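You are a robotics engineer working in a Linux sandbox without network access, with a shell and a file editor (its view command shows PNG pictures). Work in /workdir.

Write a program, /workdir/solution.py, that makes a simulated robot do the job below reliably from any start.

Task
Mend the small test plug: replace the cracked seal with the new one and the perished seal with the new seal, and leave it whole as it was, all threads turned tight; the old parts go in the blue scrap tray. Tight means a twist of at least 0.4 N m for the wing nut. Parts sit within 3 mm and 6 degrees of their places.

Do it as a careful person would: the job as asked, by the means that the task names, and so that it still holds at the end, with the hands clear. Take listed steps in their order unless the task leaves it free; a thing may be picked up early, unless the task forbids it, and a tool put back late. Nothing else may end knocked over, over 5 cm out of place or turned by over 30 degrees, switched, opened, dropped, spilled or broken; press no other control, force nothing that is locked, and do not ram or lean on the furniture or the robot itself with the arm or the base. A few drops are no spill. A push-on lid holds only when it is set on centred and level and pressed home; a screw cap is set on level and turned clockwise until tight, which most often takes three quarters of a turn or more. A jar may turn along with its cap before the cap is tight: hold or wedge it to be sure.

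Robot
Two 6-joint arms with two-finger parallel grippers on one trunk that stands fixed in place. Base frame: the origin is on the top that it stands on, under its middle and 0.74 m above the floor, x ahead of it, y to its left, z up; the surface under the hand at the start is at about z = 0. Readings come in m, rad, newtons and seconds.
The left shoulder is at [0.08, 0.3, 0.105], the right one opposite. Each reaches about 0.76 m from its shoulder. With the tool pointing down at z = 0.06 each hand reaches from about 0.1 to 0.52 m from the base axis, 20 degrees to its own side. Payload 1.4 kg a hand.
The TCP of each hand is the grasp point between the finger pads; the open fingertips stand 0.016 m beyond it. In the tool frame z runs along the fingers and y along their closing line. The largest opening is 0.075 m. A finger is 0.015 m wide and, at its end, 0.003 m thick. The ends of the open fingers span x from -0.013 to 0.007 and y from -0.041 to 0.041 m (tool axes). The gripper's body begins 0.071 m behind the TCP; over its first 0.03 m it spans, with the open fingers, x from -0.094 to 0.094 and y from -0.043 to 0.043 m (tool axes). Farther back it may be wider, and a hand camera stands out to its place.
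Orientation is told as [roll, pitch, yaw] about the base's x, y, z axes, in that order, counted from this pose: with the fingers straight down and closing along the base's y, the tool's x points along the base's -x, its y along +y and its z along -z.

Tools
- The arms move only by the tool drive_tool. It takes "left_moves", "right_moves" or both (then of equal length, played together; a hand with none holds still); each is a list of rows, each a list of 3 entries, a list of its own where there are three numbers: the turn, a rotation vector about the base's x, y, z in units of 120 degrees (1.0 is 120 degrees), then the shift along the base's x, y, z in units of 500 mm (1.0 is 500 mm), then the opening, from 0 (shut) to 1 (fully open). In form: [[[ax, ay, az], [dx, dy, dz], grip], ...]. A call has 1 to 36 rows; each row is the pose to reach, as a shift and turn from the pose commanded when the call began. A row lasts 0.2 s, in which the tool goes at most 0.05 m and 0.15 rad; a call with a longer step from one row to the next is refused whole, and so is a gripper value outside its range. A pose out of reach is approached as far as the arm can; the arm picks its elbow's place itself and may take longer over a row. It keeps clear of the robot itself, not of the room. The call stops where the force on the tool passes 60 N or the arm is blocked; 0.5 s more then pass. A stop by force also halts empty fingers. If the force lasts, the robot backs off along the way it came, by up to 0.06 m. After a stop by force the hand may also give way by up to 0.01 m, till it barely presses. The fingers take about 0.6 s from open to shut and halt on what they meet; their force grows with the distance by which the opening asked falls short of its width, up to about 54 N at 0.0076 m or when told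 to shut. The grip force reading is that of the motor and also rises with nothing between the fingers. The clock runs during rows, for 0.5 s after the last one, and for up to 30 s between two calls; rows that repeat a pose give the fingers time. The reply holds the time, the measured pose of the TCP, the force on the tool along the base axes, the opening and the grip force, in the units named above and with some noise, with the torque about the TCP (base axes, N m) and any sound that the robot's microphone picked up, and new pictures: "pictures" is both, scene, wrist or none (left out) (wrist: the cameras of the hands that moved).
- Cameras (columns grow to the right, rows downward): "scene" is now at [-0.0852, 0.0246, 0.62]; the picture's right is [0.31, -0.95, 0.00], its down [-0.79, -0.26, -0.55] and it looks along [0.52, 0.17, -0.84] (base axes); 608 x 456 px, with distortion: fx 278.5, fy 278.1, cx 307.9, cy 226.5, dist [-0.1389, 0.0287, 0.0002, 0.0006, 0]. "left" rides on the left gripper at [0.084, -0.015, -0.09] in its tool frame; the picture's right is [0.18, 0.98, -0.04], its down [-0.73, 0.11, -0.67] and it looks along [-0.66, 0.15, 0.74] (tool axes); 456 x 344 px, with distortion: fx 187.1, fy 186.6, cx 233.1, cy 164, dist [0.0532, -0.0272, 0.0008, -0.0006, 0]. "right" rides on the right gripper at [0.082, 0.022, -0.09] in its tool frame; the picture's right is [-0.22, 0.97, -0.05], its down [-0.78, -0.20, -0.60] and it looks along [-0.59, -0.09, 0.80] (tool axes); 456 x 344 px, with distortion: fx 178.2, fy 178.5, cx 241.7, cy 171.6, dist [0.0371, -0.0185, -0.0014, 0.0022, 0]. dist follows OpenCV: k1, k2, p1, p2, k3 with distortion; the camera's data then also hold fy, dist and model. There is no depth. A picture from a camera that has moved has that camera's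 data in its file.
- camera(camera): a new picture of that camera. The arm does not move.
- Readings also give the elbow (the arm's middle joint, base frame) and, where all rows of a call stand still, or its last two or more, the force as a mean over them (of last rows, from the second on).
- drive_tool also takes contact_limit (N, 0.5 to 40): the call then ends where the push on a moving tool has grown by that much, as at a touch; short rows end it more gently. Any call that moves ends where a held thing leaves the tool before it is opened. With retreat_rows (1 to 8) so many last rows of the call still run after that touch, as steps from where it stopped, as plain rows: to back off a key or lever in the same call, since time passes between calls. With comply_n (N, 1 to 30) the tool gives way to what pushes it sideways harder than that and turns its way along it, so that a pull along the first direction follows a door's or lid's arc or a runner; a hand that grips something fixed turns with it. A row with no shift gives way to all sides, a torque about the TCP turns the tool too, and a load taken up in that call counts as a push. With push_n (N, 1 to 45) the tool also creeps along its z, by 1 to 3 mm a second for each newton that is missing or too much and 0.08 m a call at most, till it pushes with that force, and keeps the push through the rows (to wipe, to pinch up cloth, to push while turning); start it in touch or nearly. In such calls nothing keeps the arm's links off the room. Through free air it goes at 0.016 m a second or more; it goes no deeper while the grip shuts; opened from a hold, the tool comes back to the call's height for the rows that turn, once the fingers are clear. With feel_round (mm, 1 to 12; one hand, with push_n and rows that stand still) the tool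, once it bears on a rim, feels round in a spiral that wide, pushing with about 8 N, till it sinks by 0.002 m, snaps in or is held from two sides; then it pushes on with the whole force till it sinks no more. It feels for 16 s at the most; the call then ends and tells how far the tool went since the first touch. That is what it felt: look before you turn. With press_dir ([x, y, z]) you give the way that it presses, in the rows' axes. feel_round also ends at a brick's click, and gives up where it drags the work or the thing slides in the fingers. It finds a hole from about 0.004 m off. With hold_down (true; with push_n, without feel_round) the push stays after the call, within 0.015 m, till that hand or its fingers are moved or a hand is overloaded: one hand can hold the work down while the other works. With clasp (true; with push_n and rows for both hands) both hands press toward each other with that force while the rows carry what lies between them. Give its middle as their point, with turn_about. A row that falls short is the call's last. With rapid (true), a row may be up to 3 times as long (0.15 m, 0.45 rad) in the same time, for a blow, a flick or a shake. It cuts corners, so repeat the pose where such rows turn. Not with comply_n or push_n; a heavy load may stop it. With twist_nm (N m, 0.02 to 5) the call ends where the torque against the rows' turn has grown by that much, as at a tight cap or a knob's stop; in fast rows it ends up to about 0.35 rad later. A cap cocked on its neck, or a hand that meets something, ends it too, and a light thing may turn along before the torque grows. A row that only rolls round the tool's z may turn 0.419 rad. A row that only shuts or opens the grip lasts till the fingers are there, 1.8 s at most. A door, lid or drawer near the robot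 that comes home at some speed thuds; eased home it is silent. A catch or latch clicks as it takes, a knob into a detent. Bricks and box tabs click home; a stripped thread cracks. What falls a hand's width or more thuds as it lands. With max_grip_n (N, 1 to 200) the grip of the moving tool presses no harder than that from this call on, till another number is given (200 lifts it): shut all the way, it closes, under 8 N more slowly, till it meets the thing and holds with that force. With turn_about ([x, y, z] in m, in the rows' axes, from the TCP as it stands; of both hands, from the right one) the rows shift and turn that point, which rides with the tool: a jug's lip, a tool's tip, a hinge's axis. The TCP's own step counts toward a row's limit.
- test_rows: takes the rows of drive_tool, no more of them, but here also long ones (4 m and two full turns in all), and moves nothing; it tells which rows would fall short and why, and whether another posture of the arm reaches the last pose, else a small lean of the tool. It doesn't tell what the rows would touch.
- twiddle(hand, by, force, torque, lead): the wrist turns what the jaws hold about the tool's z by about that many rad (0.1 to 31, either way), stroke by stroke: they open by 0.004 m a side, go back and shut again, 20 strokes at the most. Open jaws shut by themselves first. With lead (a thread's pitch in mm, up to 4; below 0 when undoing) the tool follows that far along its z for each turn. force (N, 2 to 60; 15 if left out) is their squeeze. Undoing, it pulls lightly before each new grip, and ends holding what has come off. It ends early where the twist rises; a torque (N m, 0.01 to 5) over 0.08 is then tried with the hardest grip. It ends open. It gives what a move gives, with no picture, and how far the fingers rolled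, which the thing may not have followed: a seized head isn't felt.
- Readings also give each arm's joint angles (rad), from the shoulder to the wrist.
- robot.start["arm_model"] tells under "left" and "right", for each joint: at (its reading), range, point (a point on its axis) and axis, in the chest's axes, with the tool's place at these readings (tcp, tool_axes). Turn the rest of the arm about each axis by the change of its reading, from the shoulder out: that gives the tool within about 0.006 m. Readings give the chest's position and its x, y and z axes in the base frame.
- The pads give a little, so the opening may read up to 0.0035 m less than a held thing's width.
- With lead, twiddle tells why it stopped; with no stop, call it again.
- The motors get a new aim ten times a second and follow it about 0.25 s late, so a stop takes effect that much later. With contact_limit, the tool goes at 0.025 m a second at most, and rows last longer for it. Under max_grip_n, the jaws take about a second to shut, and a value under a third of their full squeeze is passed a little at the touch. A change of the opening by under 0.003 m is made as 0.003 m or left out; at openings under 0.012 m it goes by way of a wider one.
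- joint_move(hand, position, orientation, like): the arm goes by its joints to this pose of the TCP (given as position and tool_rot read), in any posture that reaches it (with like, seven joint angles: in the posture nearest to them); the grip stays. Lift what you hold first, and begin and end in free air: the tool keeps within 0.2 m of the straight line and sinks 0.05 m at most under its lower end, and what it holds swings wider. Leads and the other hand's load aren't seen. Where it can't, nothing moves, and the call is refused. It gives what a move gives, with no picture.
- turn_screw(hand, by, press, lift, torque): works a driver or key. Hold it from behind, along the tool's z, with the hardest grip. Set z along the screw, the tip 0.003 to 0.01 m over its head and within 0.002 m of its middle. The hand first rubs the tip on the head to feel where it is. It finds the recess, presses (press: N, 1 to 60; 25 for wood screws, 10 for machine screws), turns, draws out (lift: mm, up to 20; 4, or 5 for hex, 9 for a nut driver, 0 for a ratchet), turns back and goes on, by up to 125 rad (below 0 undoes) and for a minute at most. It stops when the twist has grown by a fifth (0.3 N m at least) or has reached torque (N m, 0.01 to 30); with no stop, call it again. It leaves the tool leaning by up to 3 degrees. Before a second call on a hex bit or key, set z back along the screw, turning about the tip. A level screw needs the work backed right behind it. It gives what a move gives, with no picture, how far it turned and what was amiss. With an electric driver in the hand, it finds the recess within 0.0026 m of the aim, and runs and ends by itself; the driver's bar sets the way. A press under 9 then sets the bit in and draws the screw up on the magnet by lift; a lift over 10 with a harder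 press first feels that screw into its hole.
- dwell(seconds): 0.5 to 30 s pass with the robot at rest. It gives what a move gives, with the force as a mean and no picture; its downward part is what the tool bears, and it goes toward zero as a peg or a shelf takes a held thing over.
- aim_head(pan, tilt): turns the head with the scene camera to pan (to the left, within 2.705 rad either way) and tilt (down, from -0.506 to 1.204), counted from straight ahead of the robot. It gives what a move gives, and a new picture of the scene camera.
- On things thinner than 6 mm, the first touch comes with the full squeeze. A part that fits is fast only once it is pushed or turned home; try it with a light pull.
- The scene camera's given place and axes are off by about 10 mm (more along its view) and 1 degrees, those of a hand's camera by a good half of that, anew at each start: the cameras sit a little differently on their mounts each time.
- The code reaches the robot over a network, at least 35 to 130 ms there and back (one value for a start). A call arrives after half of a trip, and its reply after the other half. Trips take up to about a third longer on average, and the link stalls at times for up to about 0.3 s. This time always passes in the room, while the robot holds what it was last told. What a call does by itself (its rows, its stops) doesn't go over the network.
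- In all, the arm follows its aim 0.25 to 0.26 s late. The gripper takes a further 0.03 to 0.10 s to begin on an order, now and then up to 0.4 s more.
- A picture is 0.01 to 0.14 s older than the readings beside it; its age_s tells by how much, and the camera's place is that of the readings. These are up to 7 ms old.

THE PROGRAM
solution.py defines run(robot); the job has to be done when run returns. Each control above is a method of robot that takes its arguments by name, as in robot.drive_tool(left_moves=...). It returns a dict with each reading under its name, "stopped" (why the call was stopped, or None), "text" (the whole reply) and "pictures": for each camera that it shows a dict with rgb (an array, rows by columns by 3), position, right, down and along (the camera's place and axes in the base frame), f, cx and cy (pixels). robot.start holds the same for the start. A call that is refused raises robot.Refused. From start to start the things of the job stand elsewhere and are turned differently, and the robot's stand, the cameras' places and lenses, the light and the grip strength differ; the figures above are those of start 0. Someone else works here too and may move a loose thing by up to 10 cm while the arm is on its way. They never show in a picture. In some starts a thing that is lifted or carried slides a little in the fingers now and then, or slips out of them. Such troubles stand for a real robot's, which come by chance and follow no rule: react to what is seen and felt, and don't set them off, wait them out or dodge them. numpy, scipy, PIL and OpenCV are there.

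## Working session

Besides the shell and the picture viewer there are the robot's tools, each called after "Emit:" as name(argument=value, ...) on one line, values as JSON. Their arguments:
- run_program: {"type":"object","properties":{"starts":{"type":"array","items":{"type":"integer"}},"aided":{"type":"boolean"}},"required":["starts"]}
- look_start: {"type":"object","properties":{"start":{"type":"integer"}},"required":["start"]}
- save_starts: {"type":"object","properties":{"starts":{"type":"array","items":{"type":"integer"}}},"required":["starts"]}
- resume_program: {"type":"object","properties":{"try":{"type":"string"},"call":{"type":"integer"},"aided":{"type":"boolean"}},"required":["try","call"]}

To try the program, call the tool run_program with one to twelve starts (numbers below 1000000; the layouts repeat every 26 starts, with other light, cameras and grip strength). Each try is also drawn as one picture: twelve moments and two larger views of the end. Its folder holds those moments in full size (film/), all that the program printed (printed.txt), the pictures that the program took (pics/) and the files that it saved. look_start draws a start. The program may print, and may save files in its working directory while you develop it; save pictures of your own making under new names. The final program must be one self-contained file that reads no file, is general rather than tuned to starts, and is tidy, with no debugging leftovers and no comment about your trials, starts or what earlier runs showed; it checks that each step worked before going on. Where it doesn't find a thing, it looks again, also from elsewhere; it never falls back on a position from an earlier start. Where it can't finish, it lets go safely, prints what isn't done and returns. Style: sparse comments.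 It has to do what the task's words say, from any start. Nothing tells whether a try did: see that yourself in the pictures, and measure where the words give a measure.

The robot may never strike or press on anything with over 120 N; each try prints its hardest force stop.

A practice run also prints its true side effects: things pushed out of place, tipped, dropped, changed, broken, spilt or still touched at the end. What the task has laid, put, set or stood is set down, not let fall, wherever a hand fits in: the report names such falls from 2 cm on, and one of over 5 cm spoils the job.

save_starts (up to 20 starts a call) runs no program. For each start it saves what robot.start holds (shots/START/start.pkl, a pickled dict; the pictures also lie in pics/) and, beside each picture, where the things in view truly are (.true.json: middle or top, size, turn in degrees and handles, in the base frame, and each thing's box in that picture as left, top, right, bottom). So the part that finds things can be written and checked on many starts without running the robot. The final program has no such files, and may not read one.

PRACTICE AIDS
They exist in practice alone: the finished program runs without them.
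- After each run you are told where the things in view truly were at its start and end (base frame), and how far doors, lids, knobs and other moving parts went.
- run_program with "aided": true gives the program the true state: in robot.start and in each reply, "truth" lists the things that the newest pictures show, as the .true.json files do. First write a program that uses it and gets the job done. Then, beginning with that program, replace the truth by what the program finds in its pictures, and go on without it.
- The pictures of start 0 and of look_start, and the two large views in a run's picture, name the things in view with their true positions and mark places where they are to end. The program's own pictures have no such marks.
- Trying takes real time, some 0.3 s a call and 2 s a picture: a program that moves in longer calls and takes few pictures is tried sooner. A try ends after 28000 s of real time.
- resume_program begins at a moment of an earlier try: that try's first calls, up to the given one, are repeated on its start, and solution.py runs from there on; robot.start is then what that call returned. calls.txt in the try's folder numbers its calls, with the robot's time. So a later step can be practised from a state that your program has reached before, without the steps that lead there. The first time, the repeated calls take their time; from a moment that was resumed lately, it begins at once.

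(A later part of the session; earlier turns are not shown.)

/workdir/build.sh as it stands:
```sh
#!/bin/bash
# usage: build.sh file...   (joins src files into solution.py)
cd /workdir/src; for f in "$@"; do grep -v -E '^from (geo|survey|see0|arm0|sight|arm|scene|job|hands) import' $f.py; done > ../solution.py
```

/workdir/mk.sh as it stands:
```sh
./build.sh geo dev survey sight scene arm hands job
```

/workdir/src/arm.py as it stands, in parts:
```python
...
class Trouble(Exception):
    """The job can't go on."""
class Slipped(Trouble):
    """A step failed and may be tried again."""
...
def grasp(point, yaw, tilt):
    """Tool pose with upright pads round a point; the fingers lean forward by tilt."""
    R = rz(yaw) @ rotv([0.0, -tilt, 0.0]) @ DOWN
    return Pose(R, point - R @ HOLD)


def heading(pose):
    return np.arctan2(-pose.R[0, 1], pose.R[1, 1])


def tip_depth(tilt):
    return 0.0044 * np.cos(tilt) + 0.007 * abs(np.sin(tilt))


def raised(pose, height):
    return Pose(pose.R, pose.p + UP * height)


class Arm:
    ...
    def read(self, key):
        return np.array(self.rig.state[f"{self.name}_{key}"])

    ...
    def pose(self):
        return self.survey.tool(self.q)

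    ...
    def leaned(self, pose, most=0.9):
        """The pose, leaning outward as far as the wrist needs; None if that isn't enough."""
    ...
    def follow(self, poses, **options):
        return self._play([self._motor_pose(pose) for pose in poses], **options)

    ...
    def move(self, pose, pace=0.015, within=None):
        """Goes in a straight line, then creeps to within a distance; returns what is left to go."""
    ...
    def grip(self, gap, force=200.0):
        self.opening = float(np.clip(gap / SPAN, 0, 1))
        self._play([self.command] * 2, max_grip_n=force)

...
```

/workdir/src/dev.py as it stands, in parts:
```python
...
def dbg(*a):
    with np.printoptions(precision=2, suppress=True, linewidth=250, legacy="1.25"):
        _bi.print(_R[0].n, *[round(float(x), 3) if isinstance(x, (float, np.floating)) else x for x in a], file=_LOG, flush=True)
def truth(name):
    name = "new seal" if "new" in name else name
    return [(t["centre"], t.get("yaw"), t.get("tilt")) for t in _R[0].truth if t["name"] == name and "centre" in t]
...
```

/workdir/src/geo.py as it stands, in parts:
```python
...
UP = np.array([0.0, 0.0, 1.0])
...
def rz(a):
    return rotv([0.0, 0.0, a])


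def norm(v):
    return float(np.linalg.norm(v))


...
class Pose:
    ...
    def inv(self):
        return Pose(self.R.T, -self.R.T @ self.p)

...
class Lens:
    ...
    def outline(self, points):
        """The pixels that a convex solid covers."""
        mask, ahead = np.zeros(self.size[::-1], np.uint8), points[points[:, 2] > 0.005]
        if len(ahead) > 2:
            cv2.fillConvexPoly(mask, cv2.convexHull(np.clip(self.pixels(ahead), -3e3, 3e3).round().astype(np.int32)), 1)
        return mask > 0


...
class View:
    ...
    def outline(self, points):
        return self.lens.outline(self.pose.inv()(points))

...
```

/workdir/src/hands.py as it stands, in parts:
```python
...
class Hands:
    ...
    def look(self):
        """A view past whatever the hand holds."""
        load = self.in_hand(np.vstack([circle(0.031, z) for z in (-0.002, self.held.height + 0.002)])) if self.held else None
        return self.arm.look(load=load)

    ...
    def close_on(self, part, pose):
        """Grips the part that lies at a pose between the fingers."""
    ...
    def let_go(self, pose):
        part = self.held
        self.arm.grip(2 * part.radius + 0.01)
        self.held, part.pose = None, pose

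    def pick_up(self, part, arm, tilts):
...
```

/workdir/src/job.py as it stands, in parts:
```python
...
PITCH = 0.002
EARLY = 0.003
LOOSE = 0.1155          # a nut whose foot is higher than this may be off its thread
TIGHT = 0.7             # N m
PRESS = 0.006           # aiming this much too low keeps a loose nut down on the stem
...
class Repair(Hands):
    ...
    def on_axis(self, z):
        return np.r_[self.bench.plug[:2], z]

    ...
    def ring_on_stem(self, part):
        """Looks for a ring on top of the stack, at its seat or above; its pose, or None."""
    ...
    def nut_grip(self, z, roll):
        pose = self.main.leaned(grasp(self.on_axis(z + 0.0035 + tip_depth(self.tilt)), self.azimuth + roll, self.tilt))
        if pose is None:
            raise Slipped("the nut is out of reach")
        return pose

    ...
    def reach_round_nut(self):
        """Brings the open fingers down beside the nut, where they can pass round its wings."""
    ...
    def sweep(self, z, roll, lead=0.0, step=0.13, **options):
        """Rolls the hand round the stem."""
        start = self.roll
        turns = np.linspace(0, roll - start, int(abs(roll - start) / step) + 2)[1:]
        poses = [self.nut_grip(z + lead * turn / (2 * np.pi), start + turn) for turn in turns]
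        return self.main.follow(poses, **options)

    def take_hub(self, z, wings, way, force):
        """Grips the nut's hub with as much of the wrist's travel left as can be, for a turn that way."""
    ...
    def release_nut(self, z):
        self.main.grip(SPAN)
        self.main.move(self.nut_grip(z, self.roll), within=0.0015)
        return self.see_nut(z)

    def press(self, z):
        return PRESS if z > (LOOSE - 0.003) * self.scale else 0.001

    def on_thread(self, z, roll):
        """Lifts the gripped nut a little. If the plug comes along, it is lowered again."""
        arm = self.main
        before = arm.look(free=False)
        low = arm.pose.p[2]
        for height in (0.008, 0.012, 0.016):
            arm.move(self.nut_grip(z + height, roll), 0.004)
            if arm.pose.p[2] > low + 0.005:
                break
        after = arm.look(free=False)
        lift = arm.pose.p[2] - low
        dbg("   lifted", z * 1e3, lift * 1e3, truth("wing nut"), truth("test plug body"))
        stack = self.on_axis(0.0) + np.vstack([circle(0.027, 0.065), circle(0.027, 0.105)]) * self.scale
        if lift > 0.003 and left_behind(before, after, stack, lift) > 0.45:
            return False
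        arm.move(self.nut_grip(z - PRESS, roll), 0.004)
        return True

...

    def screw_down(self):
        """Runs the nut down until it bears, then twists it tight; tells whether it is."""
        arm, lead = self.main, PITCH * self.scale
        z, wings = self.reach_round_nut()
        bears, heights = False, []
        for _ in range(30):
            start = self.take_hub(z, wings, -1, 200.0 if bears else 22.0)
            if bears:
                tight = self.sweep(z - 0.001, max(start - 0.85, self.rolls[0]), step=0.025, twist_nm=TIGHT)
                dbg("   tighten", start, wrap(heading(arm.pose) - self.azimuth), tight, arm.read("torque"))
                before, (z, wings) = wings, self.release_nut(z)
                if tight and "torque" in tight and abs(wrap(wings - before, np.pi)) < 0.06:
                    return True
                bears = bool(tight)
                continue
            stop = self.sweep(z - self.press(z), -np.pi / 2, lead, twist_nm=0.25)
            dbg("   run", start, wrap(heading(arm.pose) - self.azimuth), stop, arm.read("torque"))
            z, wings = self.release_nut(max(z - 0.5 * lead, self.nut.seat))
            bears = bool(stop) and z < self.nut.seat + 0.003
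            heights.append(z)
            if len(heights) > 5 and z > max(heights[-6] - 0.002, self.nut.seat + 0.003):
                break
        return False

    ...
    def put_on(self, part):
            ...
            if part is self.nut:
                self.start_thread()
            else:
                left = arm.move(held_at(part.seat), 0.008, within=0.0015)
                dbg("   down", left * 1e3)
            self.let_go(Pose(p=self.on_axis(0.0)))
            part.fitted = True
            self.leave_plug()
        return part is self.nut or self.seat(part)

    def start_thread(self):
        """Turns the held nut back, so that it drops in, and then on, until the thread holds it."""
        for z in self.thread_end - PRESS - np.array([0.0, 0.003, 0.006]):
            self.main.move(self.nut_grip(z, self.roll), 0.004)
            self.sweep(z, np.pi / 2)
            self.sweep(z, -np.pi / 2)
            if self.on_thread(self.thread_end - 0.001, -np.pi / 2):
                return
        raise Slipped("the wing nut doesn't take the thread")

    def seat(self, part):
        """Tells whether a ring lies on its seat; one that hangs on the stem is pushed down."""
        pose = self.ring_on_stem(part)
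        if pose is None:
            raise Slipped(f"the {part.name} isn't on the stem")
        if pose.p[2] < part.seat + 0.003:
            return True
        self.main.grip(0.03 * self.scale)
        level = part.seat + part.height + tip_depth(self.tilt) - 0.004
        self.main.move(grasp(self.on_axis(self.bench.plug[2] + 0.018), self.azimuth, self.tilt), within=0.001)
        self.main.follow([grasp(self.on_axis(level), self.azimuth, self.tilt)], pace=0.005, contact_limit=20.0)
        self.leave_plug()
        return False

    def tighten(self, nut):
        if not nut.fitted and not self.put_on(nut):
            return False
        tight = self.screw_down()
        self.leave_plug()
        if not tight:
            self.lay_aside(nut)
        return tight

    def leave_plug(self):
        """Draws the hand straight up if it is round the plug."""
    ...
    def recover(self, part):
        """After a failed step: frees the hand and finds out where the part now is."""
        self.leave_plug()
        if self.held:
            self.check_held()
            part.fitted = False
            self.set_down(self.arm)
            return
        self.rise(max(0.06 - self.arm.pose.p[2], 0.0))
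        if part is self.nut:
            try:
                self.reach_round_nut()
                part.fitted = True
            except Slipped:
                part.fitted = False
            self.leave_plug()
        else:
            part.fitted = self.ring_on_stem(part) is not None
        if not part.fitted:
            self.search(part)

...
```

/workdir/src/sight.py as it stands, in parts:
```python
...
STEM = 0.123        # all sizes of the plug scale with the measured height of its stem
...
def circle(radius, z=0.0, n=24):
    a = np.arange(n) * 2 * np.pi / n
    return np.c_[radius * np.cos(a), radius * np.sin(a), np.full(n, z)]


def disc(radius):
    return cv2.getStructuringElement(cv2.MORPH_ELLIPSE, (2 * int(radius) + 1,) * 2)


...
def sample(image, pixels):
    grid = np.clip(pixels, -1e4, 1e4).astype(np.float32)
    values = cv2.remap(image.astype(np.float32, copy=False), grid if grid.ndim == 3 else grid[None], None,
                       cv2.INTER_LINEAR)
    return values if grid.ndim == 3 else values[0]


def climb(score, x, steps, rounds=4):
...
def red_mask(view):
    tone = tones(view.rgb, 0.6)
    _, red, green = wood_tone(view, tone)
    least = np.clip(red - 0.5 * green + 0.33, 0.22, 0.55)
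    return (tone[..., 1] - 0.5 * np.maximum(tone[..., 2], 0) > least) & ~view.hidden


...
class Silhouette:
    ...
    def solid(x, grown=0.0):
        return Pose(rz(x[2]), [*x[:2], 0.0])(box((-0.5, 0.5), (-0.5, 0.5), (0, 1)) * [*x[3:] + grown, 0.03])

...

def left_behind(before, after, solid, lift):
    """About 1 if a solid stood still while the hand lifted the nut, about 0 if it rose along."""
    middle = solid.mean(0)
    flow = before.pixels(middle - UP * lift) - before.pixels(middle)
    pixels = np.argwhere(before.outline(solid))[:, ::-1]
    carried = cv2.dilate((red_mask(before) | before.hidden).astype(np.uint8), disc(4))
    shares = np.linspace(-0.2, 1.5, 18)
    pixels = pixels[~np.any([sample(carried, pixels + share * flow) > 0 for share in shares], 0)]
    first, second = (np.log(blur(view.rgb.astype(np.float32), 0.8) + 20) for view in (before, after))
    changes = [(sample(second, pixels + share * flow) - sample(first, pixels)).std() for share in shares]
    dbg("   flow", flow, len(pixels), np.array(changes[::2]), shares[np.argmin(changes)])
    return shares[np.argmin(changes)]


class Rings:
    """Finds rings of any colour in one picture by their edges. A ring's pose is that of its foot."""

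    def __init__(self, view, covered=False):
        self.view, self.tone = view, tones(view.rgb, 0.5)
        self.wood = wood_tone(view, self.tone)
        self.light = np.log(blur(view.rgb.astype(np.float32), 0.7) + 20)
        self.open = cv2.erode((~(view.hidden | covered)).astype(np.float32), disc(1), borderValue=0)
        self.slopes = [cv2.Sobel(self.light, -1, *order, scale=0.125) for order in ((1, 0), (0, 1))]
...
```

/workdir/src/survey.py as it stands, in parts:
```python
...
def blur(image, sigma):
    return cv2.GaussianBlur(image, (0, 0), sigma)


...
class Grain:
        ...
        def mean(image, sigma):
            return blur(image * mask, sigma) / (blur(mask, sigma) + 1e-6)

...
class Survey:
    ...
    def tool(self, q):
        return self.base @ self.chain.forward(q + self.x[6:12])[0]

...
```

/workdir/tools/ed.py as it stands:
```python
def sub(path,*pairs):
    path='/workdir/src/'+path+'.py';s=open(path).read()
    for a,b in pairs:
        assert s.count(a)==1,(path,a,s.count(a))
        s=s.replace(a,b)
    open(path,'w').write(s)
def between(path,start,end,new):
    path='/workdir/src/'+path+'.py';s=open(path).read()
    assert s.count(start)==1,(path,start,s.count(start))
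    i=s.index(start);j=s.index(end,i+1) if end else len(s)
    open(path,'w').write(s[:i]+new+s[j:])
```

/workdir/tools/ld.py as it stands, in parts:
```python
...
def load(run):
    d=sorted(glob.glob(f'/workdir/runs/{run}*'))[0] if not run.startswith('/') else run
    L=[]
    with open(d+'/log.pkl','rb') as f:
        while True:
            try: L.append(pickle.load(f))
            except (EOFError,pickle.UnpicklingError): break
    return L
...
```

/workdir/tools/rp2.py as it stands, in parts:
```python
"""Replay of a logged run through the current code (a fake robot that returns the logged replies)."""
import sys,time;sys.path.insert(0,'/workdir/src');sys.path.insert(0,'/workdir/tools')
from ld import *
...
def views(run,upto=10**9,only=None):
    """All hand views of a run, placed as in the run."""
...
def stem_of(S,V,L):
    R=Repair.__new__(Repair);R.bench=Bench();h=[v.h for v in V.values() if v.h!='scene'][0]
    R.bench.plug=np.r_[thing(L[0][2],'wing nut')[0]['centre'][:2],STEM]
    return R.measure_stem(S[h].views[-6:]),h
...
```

```bash
cd /workdir && cat > /tmp/e.py <<'EOF'
import sys; sys.path.insert(0,'/workdir/tools')
from ed import *
between('job','    def on_thread(self, z, roll):','    def screw_down(self):','''    def on_thread(self, z):
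        """Pulls lightly at the gripped nut, and lowers it again if it stays down or the plug comes along."""
        arm = self.main
        before = arm.look(free=False)
        lift = 0.015 - arm.move(arm.leaned(raised(arm.pose, 0.015)), 0.004)[2]
        dbg("   lifted", z * 1e3, lift * 1e3, truth("wing nut"), truth("test plug body"))
        stack = self.on_axis(0.0) + np.vstack([circle(0.027, 0.065), circle(0.027, 0.105)]) * self.scale
        if lift > 0.005 and left_behind(before, arm.look(free=False), stack):
            return False
        arm.move(self.nut_grip(z - PRESS, self.roll), 0.004)
        return True

    def unscrew(self):
        """Runs the nut off its thread and keeps hold of it."""
        arm, lead, top = self.main, PITCH * self.scale, self.bench.plug[2]
        z, wings = self.reach_round_nut()
        reckoned, stiff = z, True
        for _ in range(30):
            start = self.take_hub(z, wings, 1, 200.0 if stiff or z < self.nut.seat + 0.001 else 22.0)
            stiff = self.sweep(z - self.press(z), np.pi / 2, lead)
            rise = lead * (self.roll - start) / (2 * np.pi)
            z, reckoned = min(z + rise, top - 0.002), reckoned + rise
            dbg("   run", z * 1e3, reckoned * 1e3, truth("wing nut"))
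            in_hand = arm.pose.inv() @ Pose(rz(heading(arm.pose) + wings - start), self.on_axis(z))
            if not stiff and max(z, reckoned) > LOOSE * self.scale and not self.on_thread(z):
                self.thread_end = z
                self.close_on(self.nut, arm.pose @ in_hand)
                return
            z, wings = self.release_nut(z)
        raise Trouble("the wing nut doesn't come off")

''')
between('job','    def start_thread(self):','    def seat(self, part):','''    def start_thread(self):
        """Turns the held nut back, so that it drops in, and then on, until the thread holds it."""
        z = self.thread_end - PRESS
        self.main.move(self.nut_grip(z, self.roll), 0.004)
        self.sweep(z, np.pi / 2)
        self.sweep(z, -np.pi / 2, twist_nm=0.3)
        if not self.on_thread(self.thread_end):
            self.thread_end -= 0.002
            raise Slipped("the wing nut doesn't take the thread")

''')
sub('job',("EARLY = 0.003\n",""))
between('sight','def left_behind(','class Rings:','''def left_behind(before, after, solid):
    """Whether a solid stood still between two views, or rode along with the camera and the nut."""
    flow = after.pixels(solid.mean(0)) - before.pixels(solid.mean(0))
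    carried = cv2.dilate((red_mask(before) | before.hidden).astype(np.uint8), disc(5))
    pixels = np.argwhere(before.outline(solid) & (carried == 0))[:, ::-1]
    pixels = pixels[sample(carried, pixels + flow) == 0]
    lights = [np.log(blur(view.rgb.astype(np.float32), 0.8) + 20) for view in (before, after)]
    first, second = (light - blur(light, 3) for light in lights)
    here = sample(first, pixels).ravel()
    rode, stood = (climb(lambda shift: np.corrcoef(here, sample(second, pixels + shift).ravel())[0, 1]
                         - 0.03 * norm(shift - start) ** 2, start, [1, 1], 2)[1] for start in (0 * flow, flow))
    dbg("   flow", flow, len(pixels), rode, stood)
    return stood > rode


''')
EOF
python3 /tmp/e.py; bash mk.sh; cat > /tmp/a.py <<'EOF'
import sys;sys.path.insert(0,'/workdir/tools')
from rp2 import *
for run,ends in (('014_start1',[144,164,263,279,364,787]),('014_start3',[143,235,253])):
    L=load(run);cams=[n for n in range(len(L)) if L[n][0]=='camera']
    pairs=[(cams[cams.index(e)-1],e) for e in ends]
    L,S,V=views(run,max(ends),only={n for p in pairs for n in p})
    top,h=stem_of(S,V,L);s=top[2]/STEM
    stack=top*[1,1,0]+np.vstack([circle(0.027, 0.065), circle(0.027, 0.105)])*s
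    for a,b in pairs:
        print(run,a,b,(V[b].tool.p-V[a].tool.p)*1e3,left_behind(V[a],V[b],stack))
EOF
python3 /tmp/a.py
```

```text
stem (array([ 0.35, -0.01,  0.13]), 5.846288935958699) [350.08 -13.56 111.56] 0.8486062000714959
   flow [ 0.15 -0.01] 2209 0.9864716419209522 0.9863769314710746
014_start1 139 144 [ 0.12  0.22 -0.02] False
   flow [-0.25 -0.01] 2526 0.9873256843748431 0.9787108124251138
014_start1 159 164 [-0.48 -0.51  0.17] False
   flow [-0.33 -0.01] 2625 0.9819659985973932 0.9750357349426104
014_start1 258 263 [-0.57 -0.58  0.17] False
   flow [ 2.2  -0.68] 2728 0.7518892135627011 0.8816239466682052
014_start1 275 279 [ 1.58 -1.13  4.02] True
   flow [ 1.58 -1.99] 2682 0.7578539768352227 0.8903972937968181
014_start1 360 364 [ 1.01 -0.43  4.76] True
   flow [ 0.37 -0.28] 2465 0.9934303845962811 0.9785349905133123
014_start1 782 787 [-0.59 -0.56  0.22] False
stem (array([0.36, 0.04, 0.13]), 5.6099857296555715) [362.72  40.35 107.5 ] 0.8535216535049839
   flow [ 0.21 -0.1 ] 2240 0.9775295361362427 0.9855021052892441
014_start3 138 143 [-0.19  0.2   0.19] True
   flow [ 0.04 -0.07] 2364 0.971368898253681 0.9723974711644217
014_start3 230 235 [-0.35  0.29  0.16] True
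   flow [ 1.69 -3.46] 2361 0.5641307249747174 0.8492608642031821
014_start3 249 253 [-0.21 -0.61  7.73] True
```

```bash
cd /workdir && python3 - <<'EOF'
import sys;sys.path.insert(0,'/workdir/tools')
from ed import *
sub('sight',("return stood > rode\n","return stood > rode + 0.02\n"))
from ld import *
L=load('014_start3')
for n in (571,591,592,593): print(n,L[n][1]); 
print(L[592][2]['text'])
EOF
cat > solution.py <<'EOF'
def run(robot):
    def show(r,t): print(t, r["left_finger_gap"], r["left_finger_force"], [x["centre"] for x in r["truth"] if x["name"]=="new seal" and "centre" in x])
    show(robot.start,"start")
    g=0.0611/0.075
    r=robot.drive_tool(left_moves=[[[0,0,0],[0,0,0],g]]*2, max_grip_n=200.0); show(r,"open")
EOF
```

```text
571 {'left_moves': [[[0.0, 0.0, 0.0], [0.0, 0.0, 0.0], 0.6157832273263224], [[0.0, 0.0, 0.0], [0.0, 0.0, 0.0], 0.6157832273263224]], 'max_grip_n': 20.0}
591 {'left_moves': [[[0.0008514360841293378, 0.0023046883706198664, 7.817358829166283e-05], [-3.124184923342099e-05, 0.00043173714078451053, -0.0029627783447983003], 0.6157832273263224]]}
592 {'left_moves': [[[0.0, 0.0, 0.0], [0.0, 0.0, 0.0], 0.8157832273263225], [[0.0, 0.0, 0.0], [0.0, 0.0, 0.0], 0.8157832273263225]], 'max_grip_n': 200.0}
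593 {'left_moves': [[[0.0, 0.0, 0.0], [0.0, 0.0, 0.0], 1.0], [[0.0, 0.0, 0.0], [0.0, 0.0, 0.0], 1.0]], 'max_grip_n': 200.0}
t: 752.3
left_position: [0.3597, 0.0485, 0.1012]
left_tool_rot: [0.017, -0.134, -0.682]
left_ft_force: [0.7, -0.4, -0.2]
left_mean force: [-0.88, 0.16, -0.5]
left_torque: [0.02, 0.01, 0.03]
left_finger_gap: 0.0611
left_finger_force: 0.1
left_joint angles: [0.705, 0.52, 0.0, 1.248, 1.241, 1.592, 0.023]
left_elbow: [0.1751, 0.202, 0.3339]
right_position: [0.2441, -0.301, 0.1899]
right_tool_rot: [0.003, -0.117, 0.003]
right_ft_force: [0.9, 0.3, 0.9]
right_mean force: [0.67, 0.15, 0.9]
right_torque: [0.01, -0.04, 0.0]
right_finger_gap: 0.0611
right_finger_force: 0.1
right_joint angles: [-0.007, -0.237, 0.0, 1.758, 1.504, 1.566, -0.01]
right_elbow: [0.0181, -0.3001, 0.3619]
left joints allow a turn about the tool's z of: [2.094, -2.094]
chest position: [-0.0001, 0.0, 0.1051]
chest axes: [[1.0, 0.0, 0.0], [0.0, 1.0, 0.0], [0.0, 0.0, 1.0]]
head pan, tilt: [0.098, 0.998]
```

Emit:
resume_program(try="014_start3", call=591, aided=true)

```text
start 3: the program ran to its end; ended at 752 s after 1 calls; force stops 0; side effects: the hand isn't clear of tp seal1; picture: runs/015_start3/film.png
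truly, at the start (base frame, m): new seal middle [0.39, -0.228, 0.005]; yellow spacer middle [0.358, 0.043, 0.078], turned -86.0 degrees; new seal middle [0.436, -0.117, 0.005]; pressure plate middle [0.358, 0.043, 0.101], turned -86.0 degrees; wing nut middle [0.358, 0.043, 0.122], turned -86.0 degrees; cracked seal middle [0.358, 0.043, 0.066]; perished seal middle [0.358, 0.043, 0.089]; blue scrap tray inside top [0.264, 0.313, 0.003], turned -92.0 degrees; blue scrap tray middle [0.264, 0.313, 0.014], turned -92.0 degrees; test plug body middle [0.358, 0.043, 0.077], turned -86.0 degrees; leaflet middle [0.637, -0.024, 0.129], turned -83.0 degrees
truly, at the end (base frame, m): new seal middle [0.359, 0.042, 0.118]; yellow spacer middle [0.358, 0.043, 0.078], turned -87.0 degrees; new seal middle [0.357, 0.044, 0.066]; pressure plate middle [0.224, 0.054, 0.004], turned -103.0 degrees; wing nut middle [0.269, 0.147, 0.015], turned 139.0 degrees; cracked seal middle [0.255, 0.281, 0.009]; perished seal middle [0.265, 0.346, 0.009]; blue scrap tray inside top [0.264, 0.313, 0.003], turned -92.0 degrees; test plug body middle [0.357, 0.043, 0.077], turned -84.0 degrees; leaflet middle [0.637, -0.024, 0.129], turned -83.0 degrees; blue scrap tray middle [0.264, 0.313, 0.014], turned -92.0 degrees
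start 0.0451 3.5 [[0.357, 0.042, 0.091], [0.356, 0.043, 0.066]]
open 0.0611 0.0 [[0.359, 0.042, 0.118], [0.357, 0.044, 0.066]]
```

```bash
cd /workdir && cat > solution.py <<'EOF'
def run(robot):
    def show(r,t): print(t, r["left_position"], r["left_finger_gap"], r["left_finger_force"], [x["centre"] for x in r["truth"] if x["name"]=="new seal" and "centre" in x])
    for gap in (0.0493,0.0524,0.0555,0.061):
        r=robot.drive_tool(left_moves=[[[0,0,0],[0,0,0],gap/0.075]]*1); show(r,"open")
EOF
```

```text
(no output)
```

Emit:
resume_program(try="014_start3", call=591, aided=true)

```text
start 3: the program ran to its end; ended at 756 s after 4 calls; force stops 0; side effects: the hand isn't clear of tp seal1; picture: runs/016_start3/film.png
truly, at the start (base frame, m): new seal middle [0.39, -0.228, 0.005]; yellow spacer middle [0.358, 0.043, 0.078], turned -86.0 degrees; new seal middle [0.436, -0.117, 0.005]; pressure plate middle [0.358, 0.043, 0.101], turned -86.0 degrees; wing nut middle [0.358, 0.043, 0.122], turned -86.0 degrees; cracked seal middle [0.358, 0.043, 0.066]; perished seal middle [0.358, 0.043, 0.089]; blue scrap tray inside top [0.264, 0.313, 0.003], turned -92.0 degrees; blue scrap tray middle [0.264, 0.313, 0.014], turned -92.0 degrees; test plug body middle [0.358, 0.043, 0.077], turned -86.0 degrees; leaflet middle [0.637, -0.024, 0.129], turned -83.0 degrees
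truly, at the end (base frame, m): new seal middle [0.355, 0.043, 0.09]; yellow spacer middle [0.358, 0.043, 0.078], turned -78.0 degrees; new seal middle [0.356, 0.043, 0.066]; pressure plate middle [0.224, 0.054, 0.004], turned -103.0 degrees; wing nut middle [0.269, 0.147, 0.015], turned 139.0 degrees; cracked seal middle [0.255, 0.281, 0.009]; perished seal middle [0.265, 0.346, 0.009]; blue scrap tray inside top [0.264, 0.313, 0.003], turned -92.0 degrees; test plug body middle [0.357, 0.043, 0.077], turned -84.0 degrees; leaflet middle [0.637, -0.024, 0.129], turned -83.0 degrees; blue scrap tray middle [0.264, 0.313, 0.014], turned -92.0 degrees
open [0.3597, 0.0484, 0.101] 0.0488 0.6 [[0.358, 0.042, 0.093], [0.356, 0.043, 0.066]]
open [0.3595, 0.0483, 0.1] 0.0522 0.1 [[0.355, 0.043, 0.09], [0.356, 0.043, 0.066]]
open [0.3594, 0.0482, 0.1] 0.0551 0.1 [[0.355, 0.043, 0.09], [0.356, 0.043, 0.066]]
open [0.3595, 0.0483, 0.1] 0.0611 0.0 [[0.355, 0.043, 0.09], [0.356, 0.043, 0.066]]
```

```bash
cd /workdir && cat > solution.py <<'EOF'
def run(robot):
    def show(r,t): print(t, r["left_position"], r["left_ft_force"], r["left_finger_gap"], r["stopped"], [x["centre"] for x in r["truth"] if x["name"]=="new seal" and "centre" in x])
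    r=robot.drive_tool(left_moves=[[[0,0,0],[0,0,0],0.0611/0.075]]*2, max_grip_n=200.0); show(r,"open")
    r=robot.drive_tool(left_moves=[[[0,0,0],[0,0,0.009*i/0.5],1] for i in range(0,7)]); show(r,"up")
    g=0.031/0.075
    r=robot.drive_tool(left_moves=[[[0,0,0],[0,0,0],g]]*2); show(r,"shut")
    r=robot.drive_tool(left_moves=[[[0,0,0],[0,0,-0.0048*i/0.5],g] for i in range(1,11)], contact_limit=20.0); show(r,"down")
    r=robot.drive_tool(left_moves=[[[0,0,0],[0,0,0.009*i/0.5],g] for i in range(0,7)]); show(r,"up")
EOF
```

```text
(no output)
```

Emit:
resume_program(try="014_start3", call=591, aided=true)

```text
start 3: the program ran to its end; ended at 760 s after 5 calls; force stops 0; side effects: none; picture: runs/017_start3/film.png
truly, at the start (base frame, m): new seal middle [0.39, -0.228, 0.005]; yellow spacer middle [0.358, 0.043, 0.078], turned -86.0 degrees; new seal middle [0.436, -0.117, 0.005]; pressure plate middle [0.358, 0.043, 0.101], turned -86.0 degrees; wing nut middle [0.358, 0.043, 0.122], turned -86.0 degrees; cracked seal middle [0.358, 0.043, 0.066]; perished seal middle [0.358, 0.043, 0.089]; blue scrap tray inside top [0.264, 0.313, 0.003], turned -92.0 degrees; blue scrap tray middle [0.264, 0.313, 0.014], turned -92.0 degrees; test plug body middle [0.358, 0.043, 0.077], turned -86.0 degrees; leaflet middle [0.637, -0.024, 0.129], turned -83.0 degrees
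truly, at the end (base frame, m): new seal middle [0.357, 0.045, 0.09]; yellow spacer middle [0.358, 0.043, 0.078], turned -89.0 degrees; new seal middle [0.357, 0.044, 0.066]; pressure plate middle [0.224, 0.054, 0.004], turned -103.0 degrees; wing nut middle [0.269, 0.147, 0.015], turned 139.0 degrees; cracked seal middle [0.255, 0.281, 0.009]; blue scrap tray inside top [0.264, 0.313, 0.003], turned -92.0 degrees; test plug body middle [0.357, 0.043, 0.077], turned -84.0 degrees; leaflet middle [0.637, -0.024, 0.129], turned -83.0 degrees; blue scrap tray middle [0.264, 0.313, 0.014], turned -92.0 degrees
open [0.3597, 0.0484, 0.101] [0.1, 0.3, -0.6] 0.0611 None [[0.359, 0.042, 0.118], [0.357, 0.044, 0.066]]
up [0.3604, 0.0483, 0.1547] [-2.2, 0.7, -0.2] 0.0751 None [[0.359, 0.042, 0.118], [0.357, 0.044, 0.066]]
shut [0.3602, 0.0485, 0.1544] [-0.3, 0.9, -0.5] 0.0314 None [[0.359, 0.042, 0.118], [0.357, 0.044, 0.066]]
down [0.3593, 0.0479, 0.1127] [1.6, -1.1, 4.0] 0.0314 None [[0.357, 0.045, 0.09], [0.357, 0.044, 0.066]]
up [0.3586, 0.0483, 0.1611] [-1.4, 1.4, -2.5] 0.0314 None [[0.357, 0.045, 0.09], [0.357, 0.044, 0.066]]
```

```bash
cd /workdir && cat > /tmp/e.py <<'EOF'
import sys; sys.path.insert(0,'/workdir/tools')
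from ed import *
sub('hands',("""        self.arm.grip(2 * part.radius + 0.01)
        self.held, part.pose = None, pose
""","""        for beyond in (-0.0018, 0.0014) if part.soft else ():       # rubber is eased, lest it jump
            self.arm.grip(2 * part.radius + beyond, 20.0)
        self.arm.grip(2 * part.radius + 0.01)
        self.held, part.pose = None, pose
"""))
between('job','    def seat(self, part):','    def tighten(self, nut):','''    def seat(self, part):
        """Tells whether a ring lies on its seat, after pushing down whatever may hang on the stem."""
        arm = self.main
        for push in (True, True, False):
            pose = self.ring_on_stem(part)
            if pose and pose.p[2] < part.seat + 0.003:
                return True
            if push:
                arm.grip(0.03 * self.scale)
                arm.move(grasp(self.bench.plug + UP * 0.018, self.azimuth, self.tilt), within=0.001)
                level = part.seat + part.height + tip_depth(self.tilt) - 0.004
                arm.follow([grasp(self.on_axis(level), self.azimuth, self.tilt)], pace=0.005, contact_limit=20.0)
                self.leave_plug()
        return False

''')
sub('job',("""        return part is self.nut or self.seat(part)
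""","""            if part is not self.nut and not self.seat(part):
                raise Slipped(f"the {part.name} isn't on its seat")
        return True
"""),
("            part.fitted = self.ring_on_stem(part) is not None\n","            part.fitted = self.seat(part)\n"))
EOF
python3 /tmp/e.py; bash mk.sh; python3 -c "import ast;ast.parse(open('/workdir/solution.py').read())"
```

```text
(no output)
```

Emit:
run_program(starts=[29,31,32,33,35,36], aided=true)

```text
start 29: the program ran to its end; ended at 1171 s after 846 calls; force stops 0; side effects: none; picture: runs/018_start29/film.png
truly, at the start (base frame, m): new seal middle [0.39, -0.228, 0.005]; yellow spacer middle [0.358, 0.043, 0.078], turned -86.0 degrees; new seal middle [0.436, -0.117, 0.005]; pressure plate middle [0.358, 0.043, 0.101], turned -86.0 degrees; wing nut middle [0.358, 0.043, 0.122], turned -86.0 degrees; cracked seal middle [0.358, 0.043, 0.066]; perished seal middle [0.358, 0.043, 0.089]; blue scrap tray inside top [0.264, 0.313, 0.003], turned -92.0 degrees; blue scrap tray middle [0.264, 0.313, 0.014], turned -92.0 degrees; test plug body middle [0.358, 0.043, 0.077], turned -86.0 degrees; leaflet middle [0.637, -0.024, 0.129], turned -83.0 degrees
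truly, at the end (base frame, m): new seal middle [0.358, 0.044, 0.066]; yellow spacer middle [0.357, 0.043, 0.078], turned -25.0 degrees; new seal middle [0.359, 0.043, 0.089]; pressure plate middle [0.358, 0.043, 0.101], turned -60.0 degrees; wing nut middle [0.358, 0.043, 0.122], turned -150.0 degrees; cracked seal middle [0.271, 0.281, 0.009]; perished seal middle [0.266, 0.345, 0.009]; blue scrap tray inside top [0.264, 0.313, 0.003], turned -92.0 degrees; blue scrap tray middle [0.264, 0.313, 0.014], turned -92.0 degrees; test plug body middle [0.358, 0.043, 0.077], turned -89.0 degrees
The plug is mended and tight, and the old seals are in the scrap tray.

start 31: the program ran to its end; ended at 870 s after 609 calls; force stops 0; side effects: none; picture: runs/018_start31/film.png
truly, at the start (base frame, m): new seal middle [0.222, 0.022, 0.002]; yellow spacer middle [0.36, 0.186, 0.07], turned -140.0 degrees; new seal middle [0.453, 0.094, 0.002]; pressure plate middle [0.36, 0.186, 0.091], turned -140.0 degrees; wing nut middle [0.36, 0.186, 0.111], turned -140.0 degrees; cracked seal middle [0.36, 0.186, 0.059]; perished seal middle [0.36, 0.186, 0.08]; blue scrap tray inside top [0.509, 0.336, 0.0], turned -139.0 degrees; test plug body middle [0.36, 0.186, 0.069], turned -140.0 degrees; blue scrap tray middle [0.509, 0.336, 0.012], turned -139.0 degrees; leaflet middle [0.609, 0.014, 0.132], turned -142.0 degrees
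truly, at the end (base frame, m): new seal middle [0.359, 0.186, 0.08]; yellow spacer middle [0.36, 0.186, 0.07], turned -90.0 degrees; new seal middle [0.361, 0.186, 0.059]; pressure plate middle [0.36, 0.187, 0.091], turned -94.0 degrees; wing nut middle [0.36, 0.186, 0.111], turned -86.0 degrees; cracked seal middle [0.534, 0.357, 0.007]; perished seal middle [0.483, 0.318, 0.007]; blue scrap tray inside top [0.509, 0.336, 0.0], turned -139.0 degrees; test plug body middle [0.36, 0.186, 0.069], turned -142.0 degrees; blue scrap tray middle [0.509, 0.336, 0.012], turned -139.0 degrees
The plug is mended and tight, and the old seals are in the scrap tray.

start 32: the program ran to its end; ended at 1081 s after 743 calls; force stops 0; side effects: none; picture: runs/018_start32/film.png
truly, at the start (base frame, m): new seal middle [0.265, 0.181, 0.004]; yellow spacer middle [0.37, 0.166, 0.073], turned -128.0 degrees; new seal middle [0.308, -0.103, 0.004]; pressure plate middle [0.37, 0.166, 0.095], turned -129.0 degrees; wing nut middle [0.37, 0.166, 0.115], turned -129.0 degrees; cracked seal middle [0.37, 0.167, 0.062]; perished seal middle [0.37, 0.167, 0.084]; blue scrap tray inside top [0.447, 0.388, 0.002], turned -98.0 degrees; test plug body middle [0.37, 0.166, 0.072], turned -129.0 degrees; blue scrap tray middle [0.447, 0.388, 0.012], turned -98.0 degrees; leaflet middle [0.621, 0.066, 0.129], turned -134.0 degrees
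truly, at the end (base frame, m): new seal middle [0.371, 0.166, 0.084]; yellow spacer middle [0.37, 0.167, 0.073], turned -67.0 degrees; new seal middle [0.369, 0.167, 0.062]; pressure plate middle [0.37, 0.166, 0.095], turned -84.0 degrees; wing nut middle [0.37, 0.167, 0.115], turned 149.0 degrees; cracked seal middle [0.453, 0.42, 0.008]; perished seal middle [0.444, 0.355, 0.008]; test plug body middle [0.37, 0.167, 0.072], turned -131.0 degrees; blue scrap tray middle [0.447, 0.388, 0.012], turned -98.0 degrees; leaflet middle [0.621, 0.066, 0.129], turned -134.0 degrees
The plug is mended and tight, and the old seals are in the scrap tray.

start 33: the program ran to its end; ended at 985 s after 765 calls; force stops 0; side effects: none; picture: runs/018_start33/film.png
truly, at the start (base frame, m): new seal middle [0.291, -0.065, -0.004]; yellow spacer middle [0.382, -0.048, 0.063], turned -84.0 degrees; new seal middle [0.51, -0.302, -0.004]; pressure plate middle [0.382, -0.048, 0.084], turned -84.0 degrees; wing nut middle [0.382, -0.048, 0.104], turned -84.0 degrees; cracked seal middle [0.382, -0.047, 0.053]; perished seal middle [0.382, -0.047, 0.074]; blue scrap tray inside top [0.317, 0.249, -0.006], turned -51.0 degrees; blue scrap tray middle [0.317, 0.249, 0.004], turned -51.0 degrees; test plug body middle [0.382, -0.048, 0.063], turned -84.0 degrees; leaflet middle [0.657, -0.091, 0.129], turned -91.0 degrees
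truly, at the end (base frame, m): new seal middle [0.383, -0.047, 0.074]; yellow spacer middle [0.382, -0.048, 0.063], turned 3.0 degrees; new seal middle [0.382, -0.048, 0.053]; pressure plate middle [0.382, -0.048, 0.084], turned -16.0 degrees; wing nut middle [0.382, -0.048, 0.104], turned -5.0 degrees; cracked seal middle [0.337, 0.225, 0.0]; perished seal middle [0.294, 0.275, 0.0]; blue scrap tray inside top [0.317, 0.249, -0.006], turned -51.0 degrees; blue scrap tray middle [0.317, 0.249, 0.004], turned -51.0 degrees; test plug body middle [0.382, -0.048, 0.063], turned -87.0 degrees
The plug is mended and tight, and the old seals are in the scrap tray.

start 35: the program ran to its end; ended at 986 s after 675 calls; force stops 0; side effects: none; picture: runs/018_start35/film.png
truly, at the start (base frame, m): new seal middle [0.155, 0.229, 0.004]; yellow spacer middle [0.296, 0.165, 0.07], turned -129.0 degrees; new seal middle [0.371, 0.049, 0.004]; pressure plate middle [0.296, 0.165, 0.091], turned -129.0 degrees; wing nut middle [0.296, 0.165, 0.111], turned -129.0 degrees; cracked seal middle [0.296, 0.165, 0.06]; perished seal middle [0.296, 0.165, 0.081]; blue scrap tray inside top [0.494, 0.347, 0.002], turned -125.0 degrees; blue scrap tray middle [0.494, 0.347, 0.013], turned -125.0 degrees; test plug body middle [0.296, 0.165, 0.069], turned -129.0 degrees; leaflet middle [0.537, -0.043, 0.123], turned -128.0 degrees
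truly, at the end (base frame, m): new seal middle [0.296, 0.164, 0.06]; yellow spacer middle [0.296, 0.165, 0.07], turned -83.0 degrees; new seal middle [0.295, 0.167, 0.081]; pressure plate middle [0.296, 0.165, 0.091], turned -70.0 degrees; wing nut middle [0.295, 0.165, 0.111], turned -45.0 degrees; cracked seal middle [0.462, 0.309, 0.008]; perished seal middle [0.504, 0.37, 0.008]; blue scrap tray inside top [0.489, 0.347, 0.002], turned -125.0 degrees; test plug body middle [0.295, 0.165, 0.069], turned -131.0 degrees; blue scrap tray middle [0.489, 0.347, 0.013], turned -125.0 degrees; leaflet middle [0.537, -0.043, 0.123], turned -128.0 degrees
The plug is mended and tight, and the old seals are in the scrap tray.

start 36: the program ran to its end; ended at 1017 s after 773 calls; force stops 0; side effects: none; picture: runs/018_start36/film.png
truly, at the start (base frame, m): new seal middle [0.4, -0.029, 0.007]; yellow spacer middle [0.343, 0.064, 0.083], turned -84.0 degrees; new seal middle [0.375, -0.294, 0.007]; pressure plate middle [0.343, 0.064, 0.108], turned -84.0 degrees; wing nut middle [0.343, 0.064, 0.13], turned -84.0 degrees; cracked seal middle [0.343, 0.065, 0.071]; perished seal middle [0.343, 0.065, 0.096]; blue scrap tray inside top [0.269, 0.33, 0.004], turned -105.0 degrees; blue scrap tray middle [0.269, 0.33, 0.014], turned -105.0 degrees; test plug body middle [0.343, 0.064, 0.082], turned -84.0 degrees; leaflet middle [0.561, 0.058, 0.124], turned -93.0 degrees
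truly, at the end (base frame, m): new seal middle [0.343, 0.065, 0.071]; yellow spacer middle [0.343, 0.064, 0.083], turned -65.0 degrees; new seal middle [0.342, 0.065, 0.096]; pressure plate middle [0.343, 0.064, 0.108], turned -132.0 degrees; wing nut middle [0.343, 0.064, 0.13], turned -167.0 degrees; cracked seal middle [0.277, 0.356, 0.011]; perished seal middle [0.262, 0.299, 0.011]; blue scrap tray inside top [0.269, 0.33, 0.004], turned -105.0 degrees; blue scrap tray middle [0.269, 0.33, 0.014], turned -105.0 degrees; test plug body middle [0.343, 0.064, 0.082], turned -86.0 degrees; leaflet middle [0.561, 0.058, 0.124], turned -93.0 degrees
The plug is mended and tight, and the old seals are in the scrap tray.
```

```bash
cd /workdir && for s in 29 31 32 33 35 36; do echo == $s; grep -E "SLIP|SLID|lifted|flow|tighten|>> drive|   tray" runs/018_start$s/trace.txt | sed 's/; the commanded pose is now the measured one//; s/  */ /g' | cut -c1-150 | awk '{k=$2; if(k==l){n++; if(n<3)print} else {n=0; print}; l=k}'; done 2>&1 | head -120
cat > /tmp/a.py <<'EOF'
import sys;sys.path.insert(0,'/workdir/tools')
from ld import *
L=load('018_start33');last=None
for n,(name,kw,o,_) in enumerate(L):
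    y=[t.get('yaw') for nm in ('yellow spacer','pressure plate') for t in o.get('truth',[]) if t['name']==nm]
    if len(y)==2 and (last is None or max(abs(a-b) for a,b in zip(y,last))>8): print(n,o.get('t'),y);last=y
EOF
python3 /tmp/a.py | tr '\n' ';'; grep STEP runs/018_start33/trace.txt | tr '\n' ';'
```

```text
== 29
177 lifted 118.597 1.231 [([0.357, 0.044, 0.134], 50.0, 1)] [([0.357, 0.043, 0.077], -84.0, 1)]
193 lifted 119.619 1.334 [([0.356, 0.045, 0.135], -131.0, 1)] [([0.357, 0.044, 0.077], -85.0, 1)]
207 lifted 120.64 1.644 [([0.357, 0.044, 0.136], 48.0, 1)] [([0.357, 0.043, 0.077], -84.0, 1)]
223 flow [ 2.79 -6.48] 2444 -0.162 0.768
290 tray [33. 0. 4.5] 0.7 0.745 0.0
349 SLID 1.383
353 tray [-33. -10. 4.5] -0.7 0.884 0.0
650 lifted 121.664 1.317 [([0.354, 0.048, 0.137], -26.0, 3)] [([0.356, 0.045, 0.078], -86.0, 3)]
654 STEP tighten wing nut
819 >> drive_tool stopped in row 3 (left hand): the torque grew by the amount asked
827 >> drive_tool stopped in row 17 (left hand): the torque grew by the amount asked
827 tighten 1.526 1.238 stopped in row 17 (left hand): the torque grew by the amount asked [ 0.03 -0.11 0.04]
836 >> drive_tool stopped in row 4 (left hand): the torque grew by the amount asked
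836 tighten 1.235 1.214 stopped in row 4 (left hand): the torque grew by the amount asked [-0.11 -0.07 0.05]
== 31
144 lifted 109.601 16.228 [([0.361, 0.186, 0.137], 68.0, 0)] [([0.36, 0.186, 0.069], -138.0, 0)]
146 flow [ 0.55 -8.14] 1621 -0.009 0.559
182 SLID 1.508
202 >> drive_tool stopped in row 2 (left hand): the held thing left the tool
211 SLID 1.311
215 tray [-33. 0. 4.5] 0.0 0.675 0.0
265 >> drive_tool stopped in row 1 (left hand): the held thing left the tool
274 SLID 1.452
278 tray [33. -0. 4.5] 0.0 1.006 0.154
283 SLID 1.503
397 SLID 1.254
424 SLID 1.3
480 lifted 109.601 6.843 [([0.36, 0.187, 0.126], 176.0, 1)] [([0.36, 0.187, 0.075], -142.0, 1)]
482 flow [-0.61 -3.32] 2061 0.987 0.693
486 STEP tighten wing nut
583 >> drive_tool stopped in row 22 (left hand): the torque grew by the amount asked
592 >> drive_tool stopped in row 13 (left hand): the torque grew by the amount asked
592 tighten 2.1 1.927 stopped in row 13 (left hand): the torque grew by the amount asked [ 0.01 -0.08 0.07]
600 >> drive_tool stopped in row 4 (left hand): the torque grew by the amount asked
600 tighten 2.012 1.972 stopped in row 4 (left hand): the torque grew by the amount asked [ 0.02 -0.1 0.09]
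== 32
147 lifted 112.234 8.886 [([0.37, 0.167, 0.134], 62.0, 0)] [([0.37, 0.167, 0.08], -126.0, 0)]
149 flow [-0.74 -5.25] 1348 0.937 0.371
161 lifted 113.219 8.113 [([0.37, 0.167, 0.134], -118.0, 0)] [([0.37, 0.167, 0.079], -126.0, 0)]
163 flow [-0.84 -4.22] 1097 0.915 0.529
175 lifted 114.207 13.572 [([0.369, 0.167, 0.141], 63.0, 0)] [([0.37, 0.166, 0.072], -126.0, 0)]
177 flow [-2. -7.28] 925 0.107 0.649
241 SLID 1.658
245 tray [-33. 0. 4.5] 0.7 0.745 0.0
309 tray [33. 0. 4.5] -1.4 1.015 0.0
333 >> drive_tool stopped in row 2 (left hand): the held thing left the tool
342 SLID 1.469
350 SLID 1.373
466 SLID 1.447
503 >> drive_tool stopped in row 5 (left hand): the held thing left the tool
506 SLIPPED the wing nut isn't in the hand [([0.325, 0.017, 0.013], -47.0, 0)]
541 SLID 1.24
552 >> drive_tool stopped in row 18 (left hand): the held thing left the tool
556 lifted 114.207 10.895 [([0.37, 0.172, 0.128], -126.0, 3)] [([0.37, 0.169, 0.073], -129.0, 3)]
558 flow [-3.09 -5.52] 1676 0.088 0.725
558 SLIPPED the wing nut doesn't take the thread [([0.37, 0.172, 0.128], -126.0, 3)]
561 SLIPPED the wing nut isn't in the hand [([0.37, 0.167, 0.127], -126.0, 0)]
578 STEP tighten wing nut
715 >> drive_tool stopped in row 17 (left hand): the torque grew by the amount asked
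725 >> drive_tool stopped in row 33 (left hand): the torque grew by the amount asked
725 tighten 0.123 -0.58 stopped in row 33 (left hand): the torque grew by the amount asked [-0.03 0.07 0.08]
734 >> drive_tool stopped in row 22 (left hand): the torque grew by the amount asked
734 tighten -0.14 -0.581 stopped in row 22 (left hand): the torque grew by the amount asked [-0.04 0.14 0.09]
== 33
178 lifted 109.231 16.336 [([0.381, -0.048, 0.13], 128.0, 1)] [([0.382, -0.048, 0.063], -82.0, 0)]
180 flow [ -1.53 -10.63] 2391 0.027 0.595
233 >> drive_tool stopped in row 2 (right hand): the held thing left the tool
242 SLID 1.391
304 tray [33. 0. 4.5] 0.0 0.715 0.0
338 SLID 1.292
406 tray [-33. 0. 4.5] 0.0 0.942 0.0
486 SLID 1.631
524 SLID 1.379
561 SLID 1.257
606 lifted 109.231 6.961 [([0.385, -0.043, 0.12], -131.0, 4)] [([0.384, -0.046, 0.07], -84.0, 4)]
608 flow [-3.33 -6.7 ] 2884 0.849 0.22
612 STEP tighten wing nut
730 >> drive_tool stopped in row 24 (right hand): the torque grew by the amount asked
742 >> drive_tool stopped in row 31 (right hand): the torque grew by the amount asked
742 tighten -0.626 -1.251 stopped in row 31 (right hand): the torque grew by the amount asked [0. 0.05 0.06]
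755 >> drive_tool stopped in row 25 (right hand): the torque grew by the amount asked
755 tighten -0.761 -1.236 stopped in row 25 (right hand): the torque grew by the amount asked [-0.07 0.06 0.04]
== 35
146 lifted 108.884 7.306 [([0.296, 0.166, 0.128], 56.0, 1)] [([0.296, 0.165, 0.076], -126.0, 1)]
148 flow [-0.17 -4.56] 880 0.864 0.539
161 lifted 109.837 7.848 [([0.297, 0.165, 0.13], -124.0, 1)] [([0.296, 0.165, 0.077], -126.0, 1)]
163 flow [ 0.06 -4.68] 928 0.888 0.495
176 lifted 110.788 14.026 [([0.296, 0.164, 0.136], 58.0, 0)] [([0.296, 0.165, 0.069], -126.0, 0)]
178 flow [ 0.33 -6.95] 971 0.13 0.685
237 >> drive_tool stopped in row 1 (left hand): the held thing left the tool
246 SLID 1.474
250 tray [33. -0. 4.5] 1.4 0.843 0.0
255 SLID 1.241
284 SLID 1.235
288 SLID 1.571
314 tray [-44. 0. 4.5] 1.4 1.124 0.0
481 SLID 1.389
526 lifted 110.788 5.894 [([0.301, 0.165, 0.127], 156.0, 3)] [([0.297, 0.165, 0.075], -129.0, 3)]
528 flow [-1.69 -3.97] 1837 0.929 0.682
532 STEP tighten wing nut
649 >> drive_tool stopped in row 20 (left hand): the torque grew by the amount asked
658 >> drive_tool stopped in row 27 (left hand): the torque grew by the amount asked
658 tighten -0.146 -0.7 stopped in row 27 (left hand): the torque grew by the amount asked [0.01 0.1 0.08]
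666 >> drive_tool stopped in row 21 (left hand): the torque grew by the amount asked
666 tighten -0.252 -0.695 stopped in row 21 (left hand): the torque grew by the amount asked [-0.01 0.11 0.1 ]
== 36
152 lifted 124.158 1.494 [([0.342, 0.065, 0.141], -133.0, 1)] [([0.342, 0.065, 0.083], -82.0, 1)]
168 lifted 125.239 0.803 [([0.341, 0.066, 0.143], 47.0, 2)] [([0.342, 0.065, 0.083], -82.0, 2)]
182 lifted 126.316 11.388 [([0.342, 0.066, 0.154], -133.0, 4)] [([0.343, 0.064, 0.082], -82.0, 0)]
184 flow [ 0.77 -8.15] 4484 -0.176 0.643
252 tray [-33. -0. 4.5] 0.7 0.745 0.0
284 SLID 1.4
312 SLID 1.447
316 tray [33. 0. 4.5] 0.7 1.13 0.0
471 SLID 1.428
585 SLID 1.321
602 lifted 126.316 1.176 [([0.341, 0.068, 0.143], -30.0, 2)] [([0.342, 0.066, 0.083], -84.0, 2)]
606 STEP tighten wing nut
746 >> drive_tool stopped in row 5 (left hand): the torque grew by the amount asked
0 0.0 [-84.0, -84.0];54 61.4 [2.0, -7.0];218 320.2 [3.0, 13.0];527 635.1 [12.0, 13.0];551 658.6 [12.0, -6.0];742 954.4 [3.0, -16.0];34 STEP lay_aside wing nut;197 STEP lay_aside pressure plate;226 STEP scrap perished seal;319 STEP lay_aside yellow spacer;351 STEP scrap cracked seal;419 STEP put_on lower new seal;459 STEP put_on yellow spacer;495 STEP put_on upper new seal;534 STEP put_on pressure plate;572 STEP put_on wing nut;612 STEP tighten wing nut;
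```

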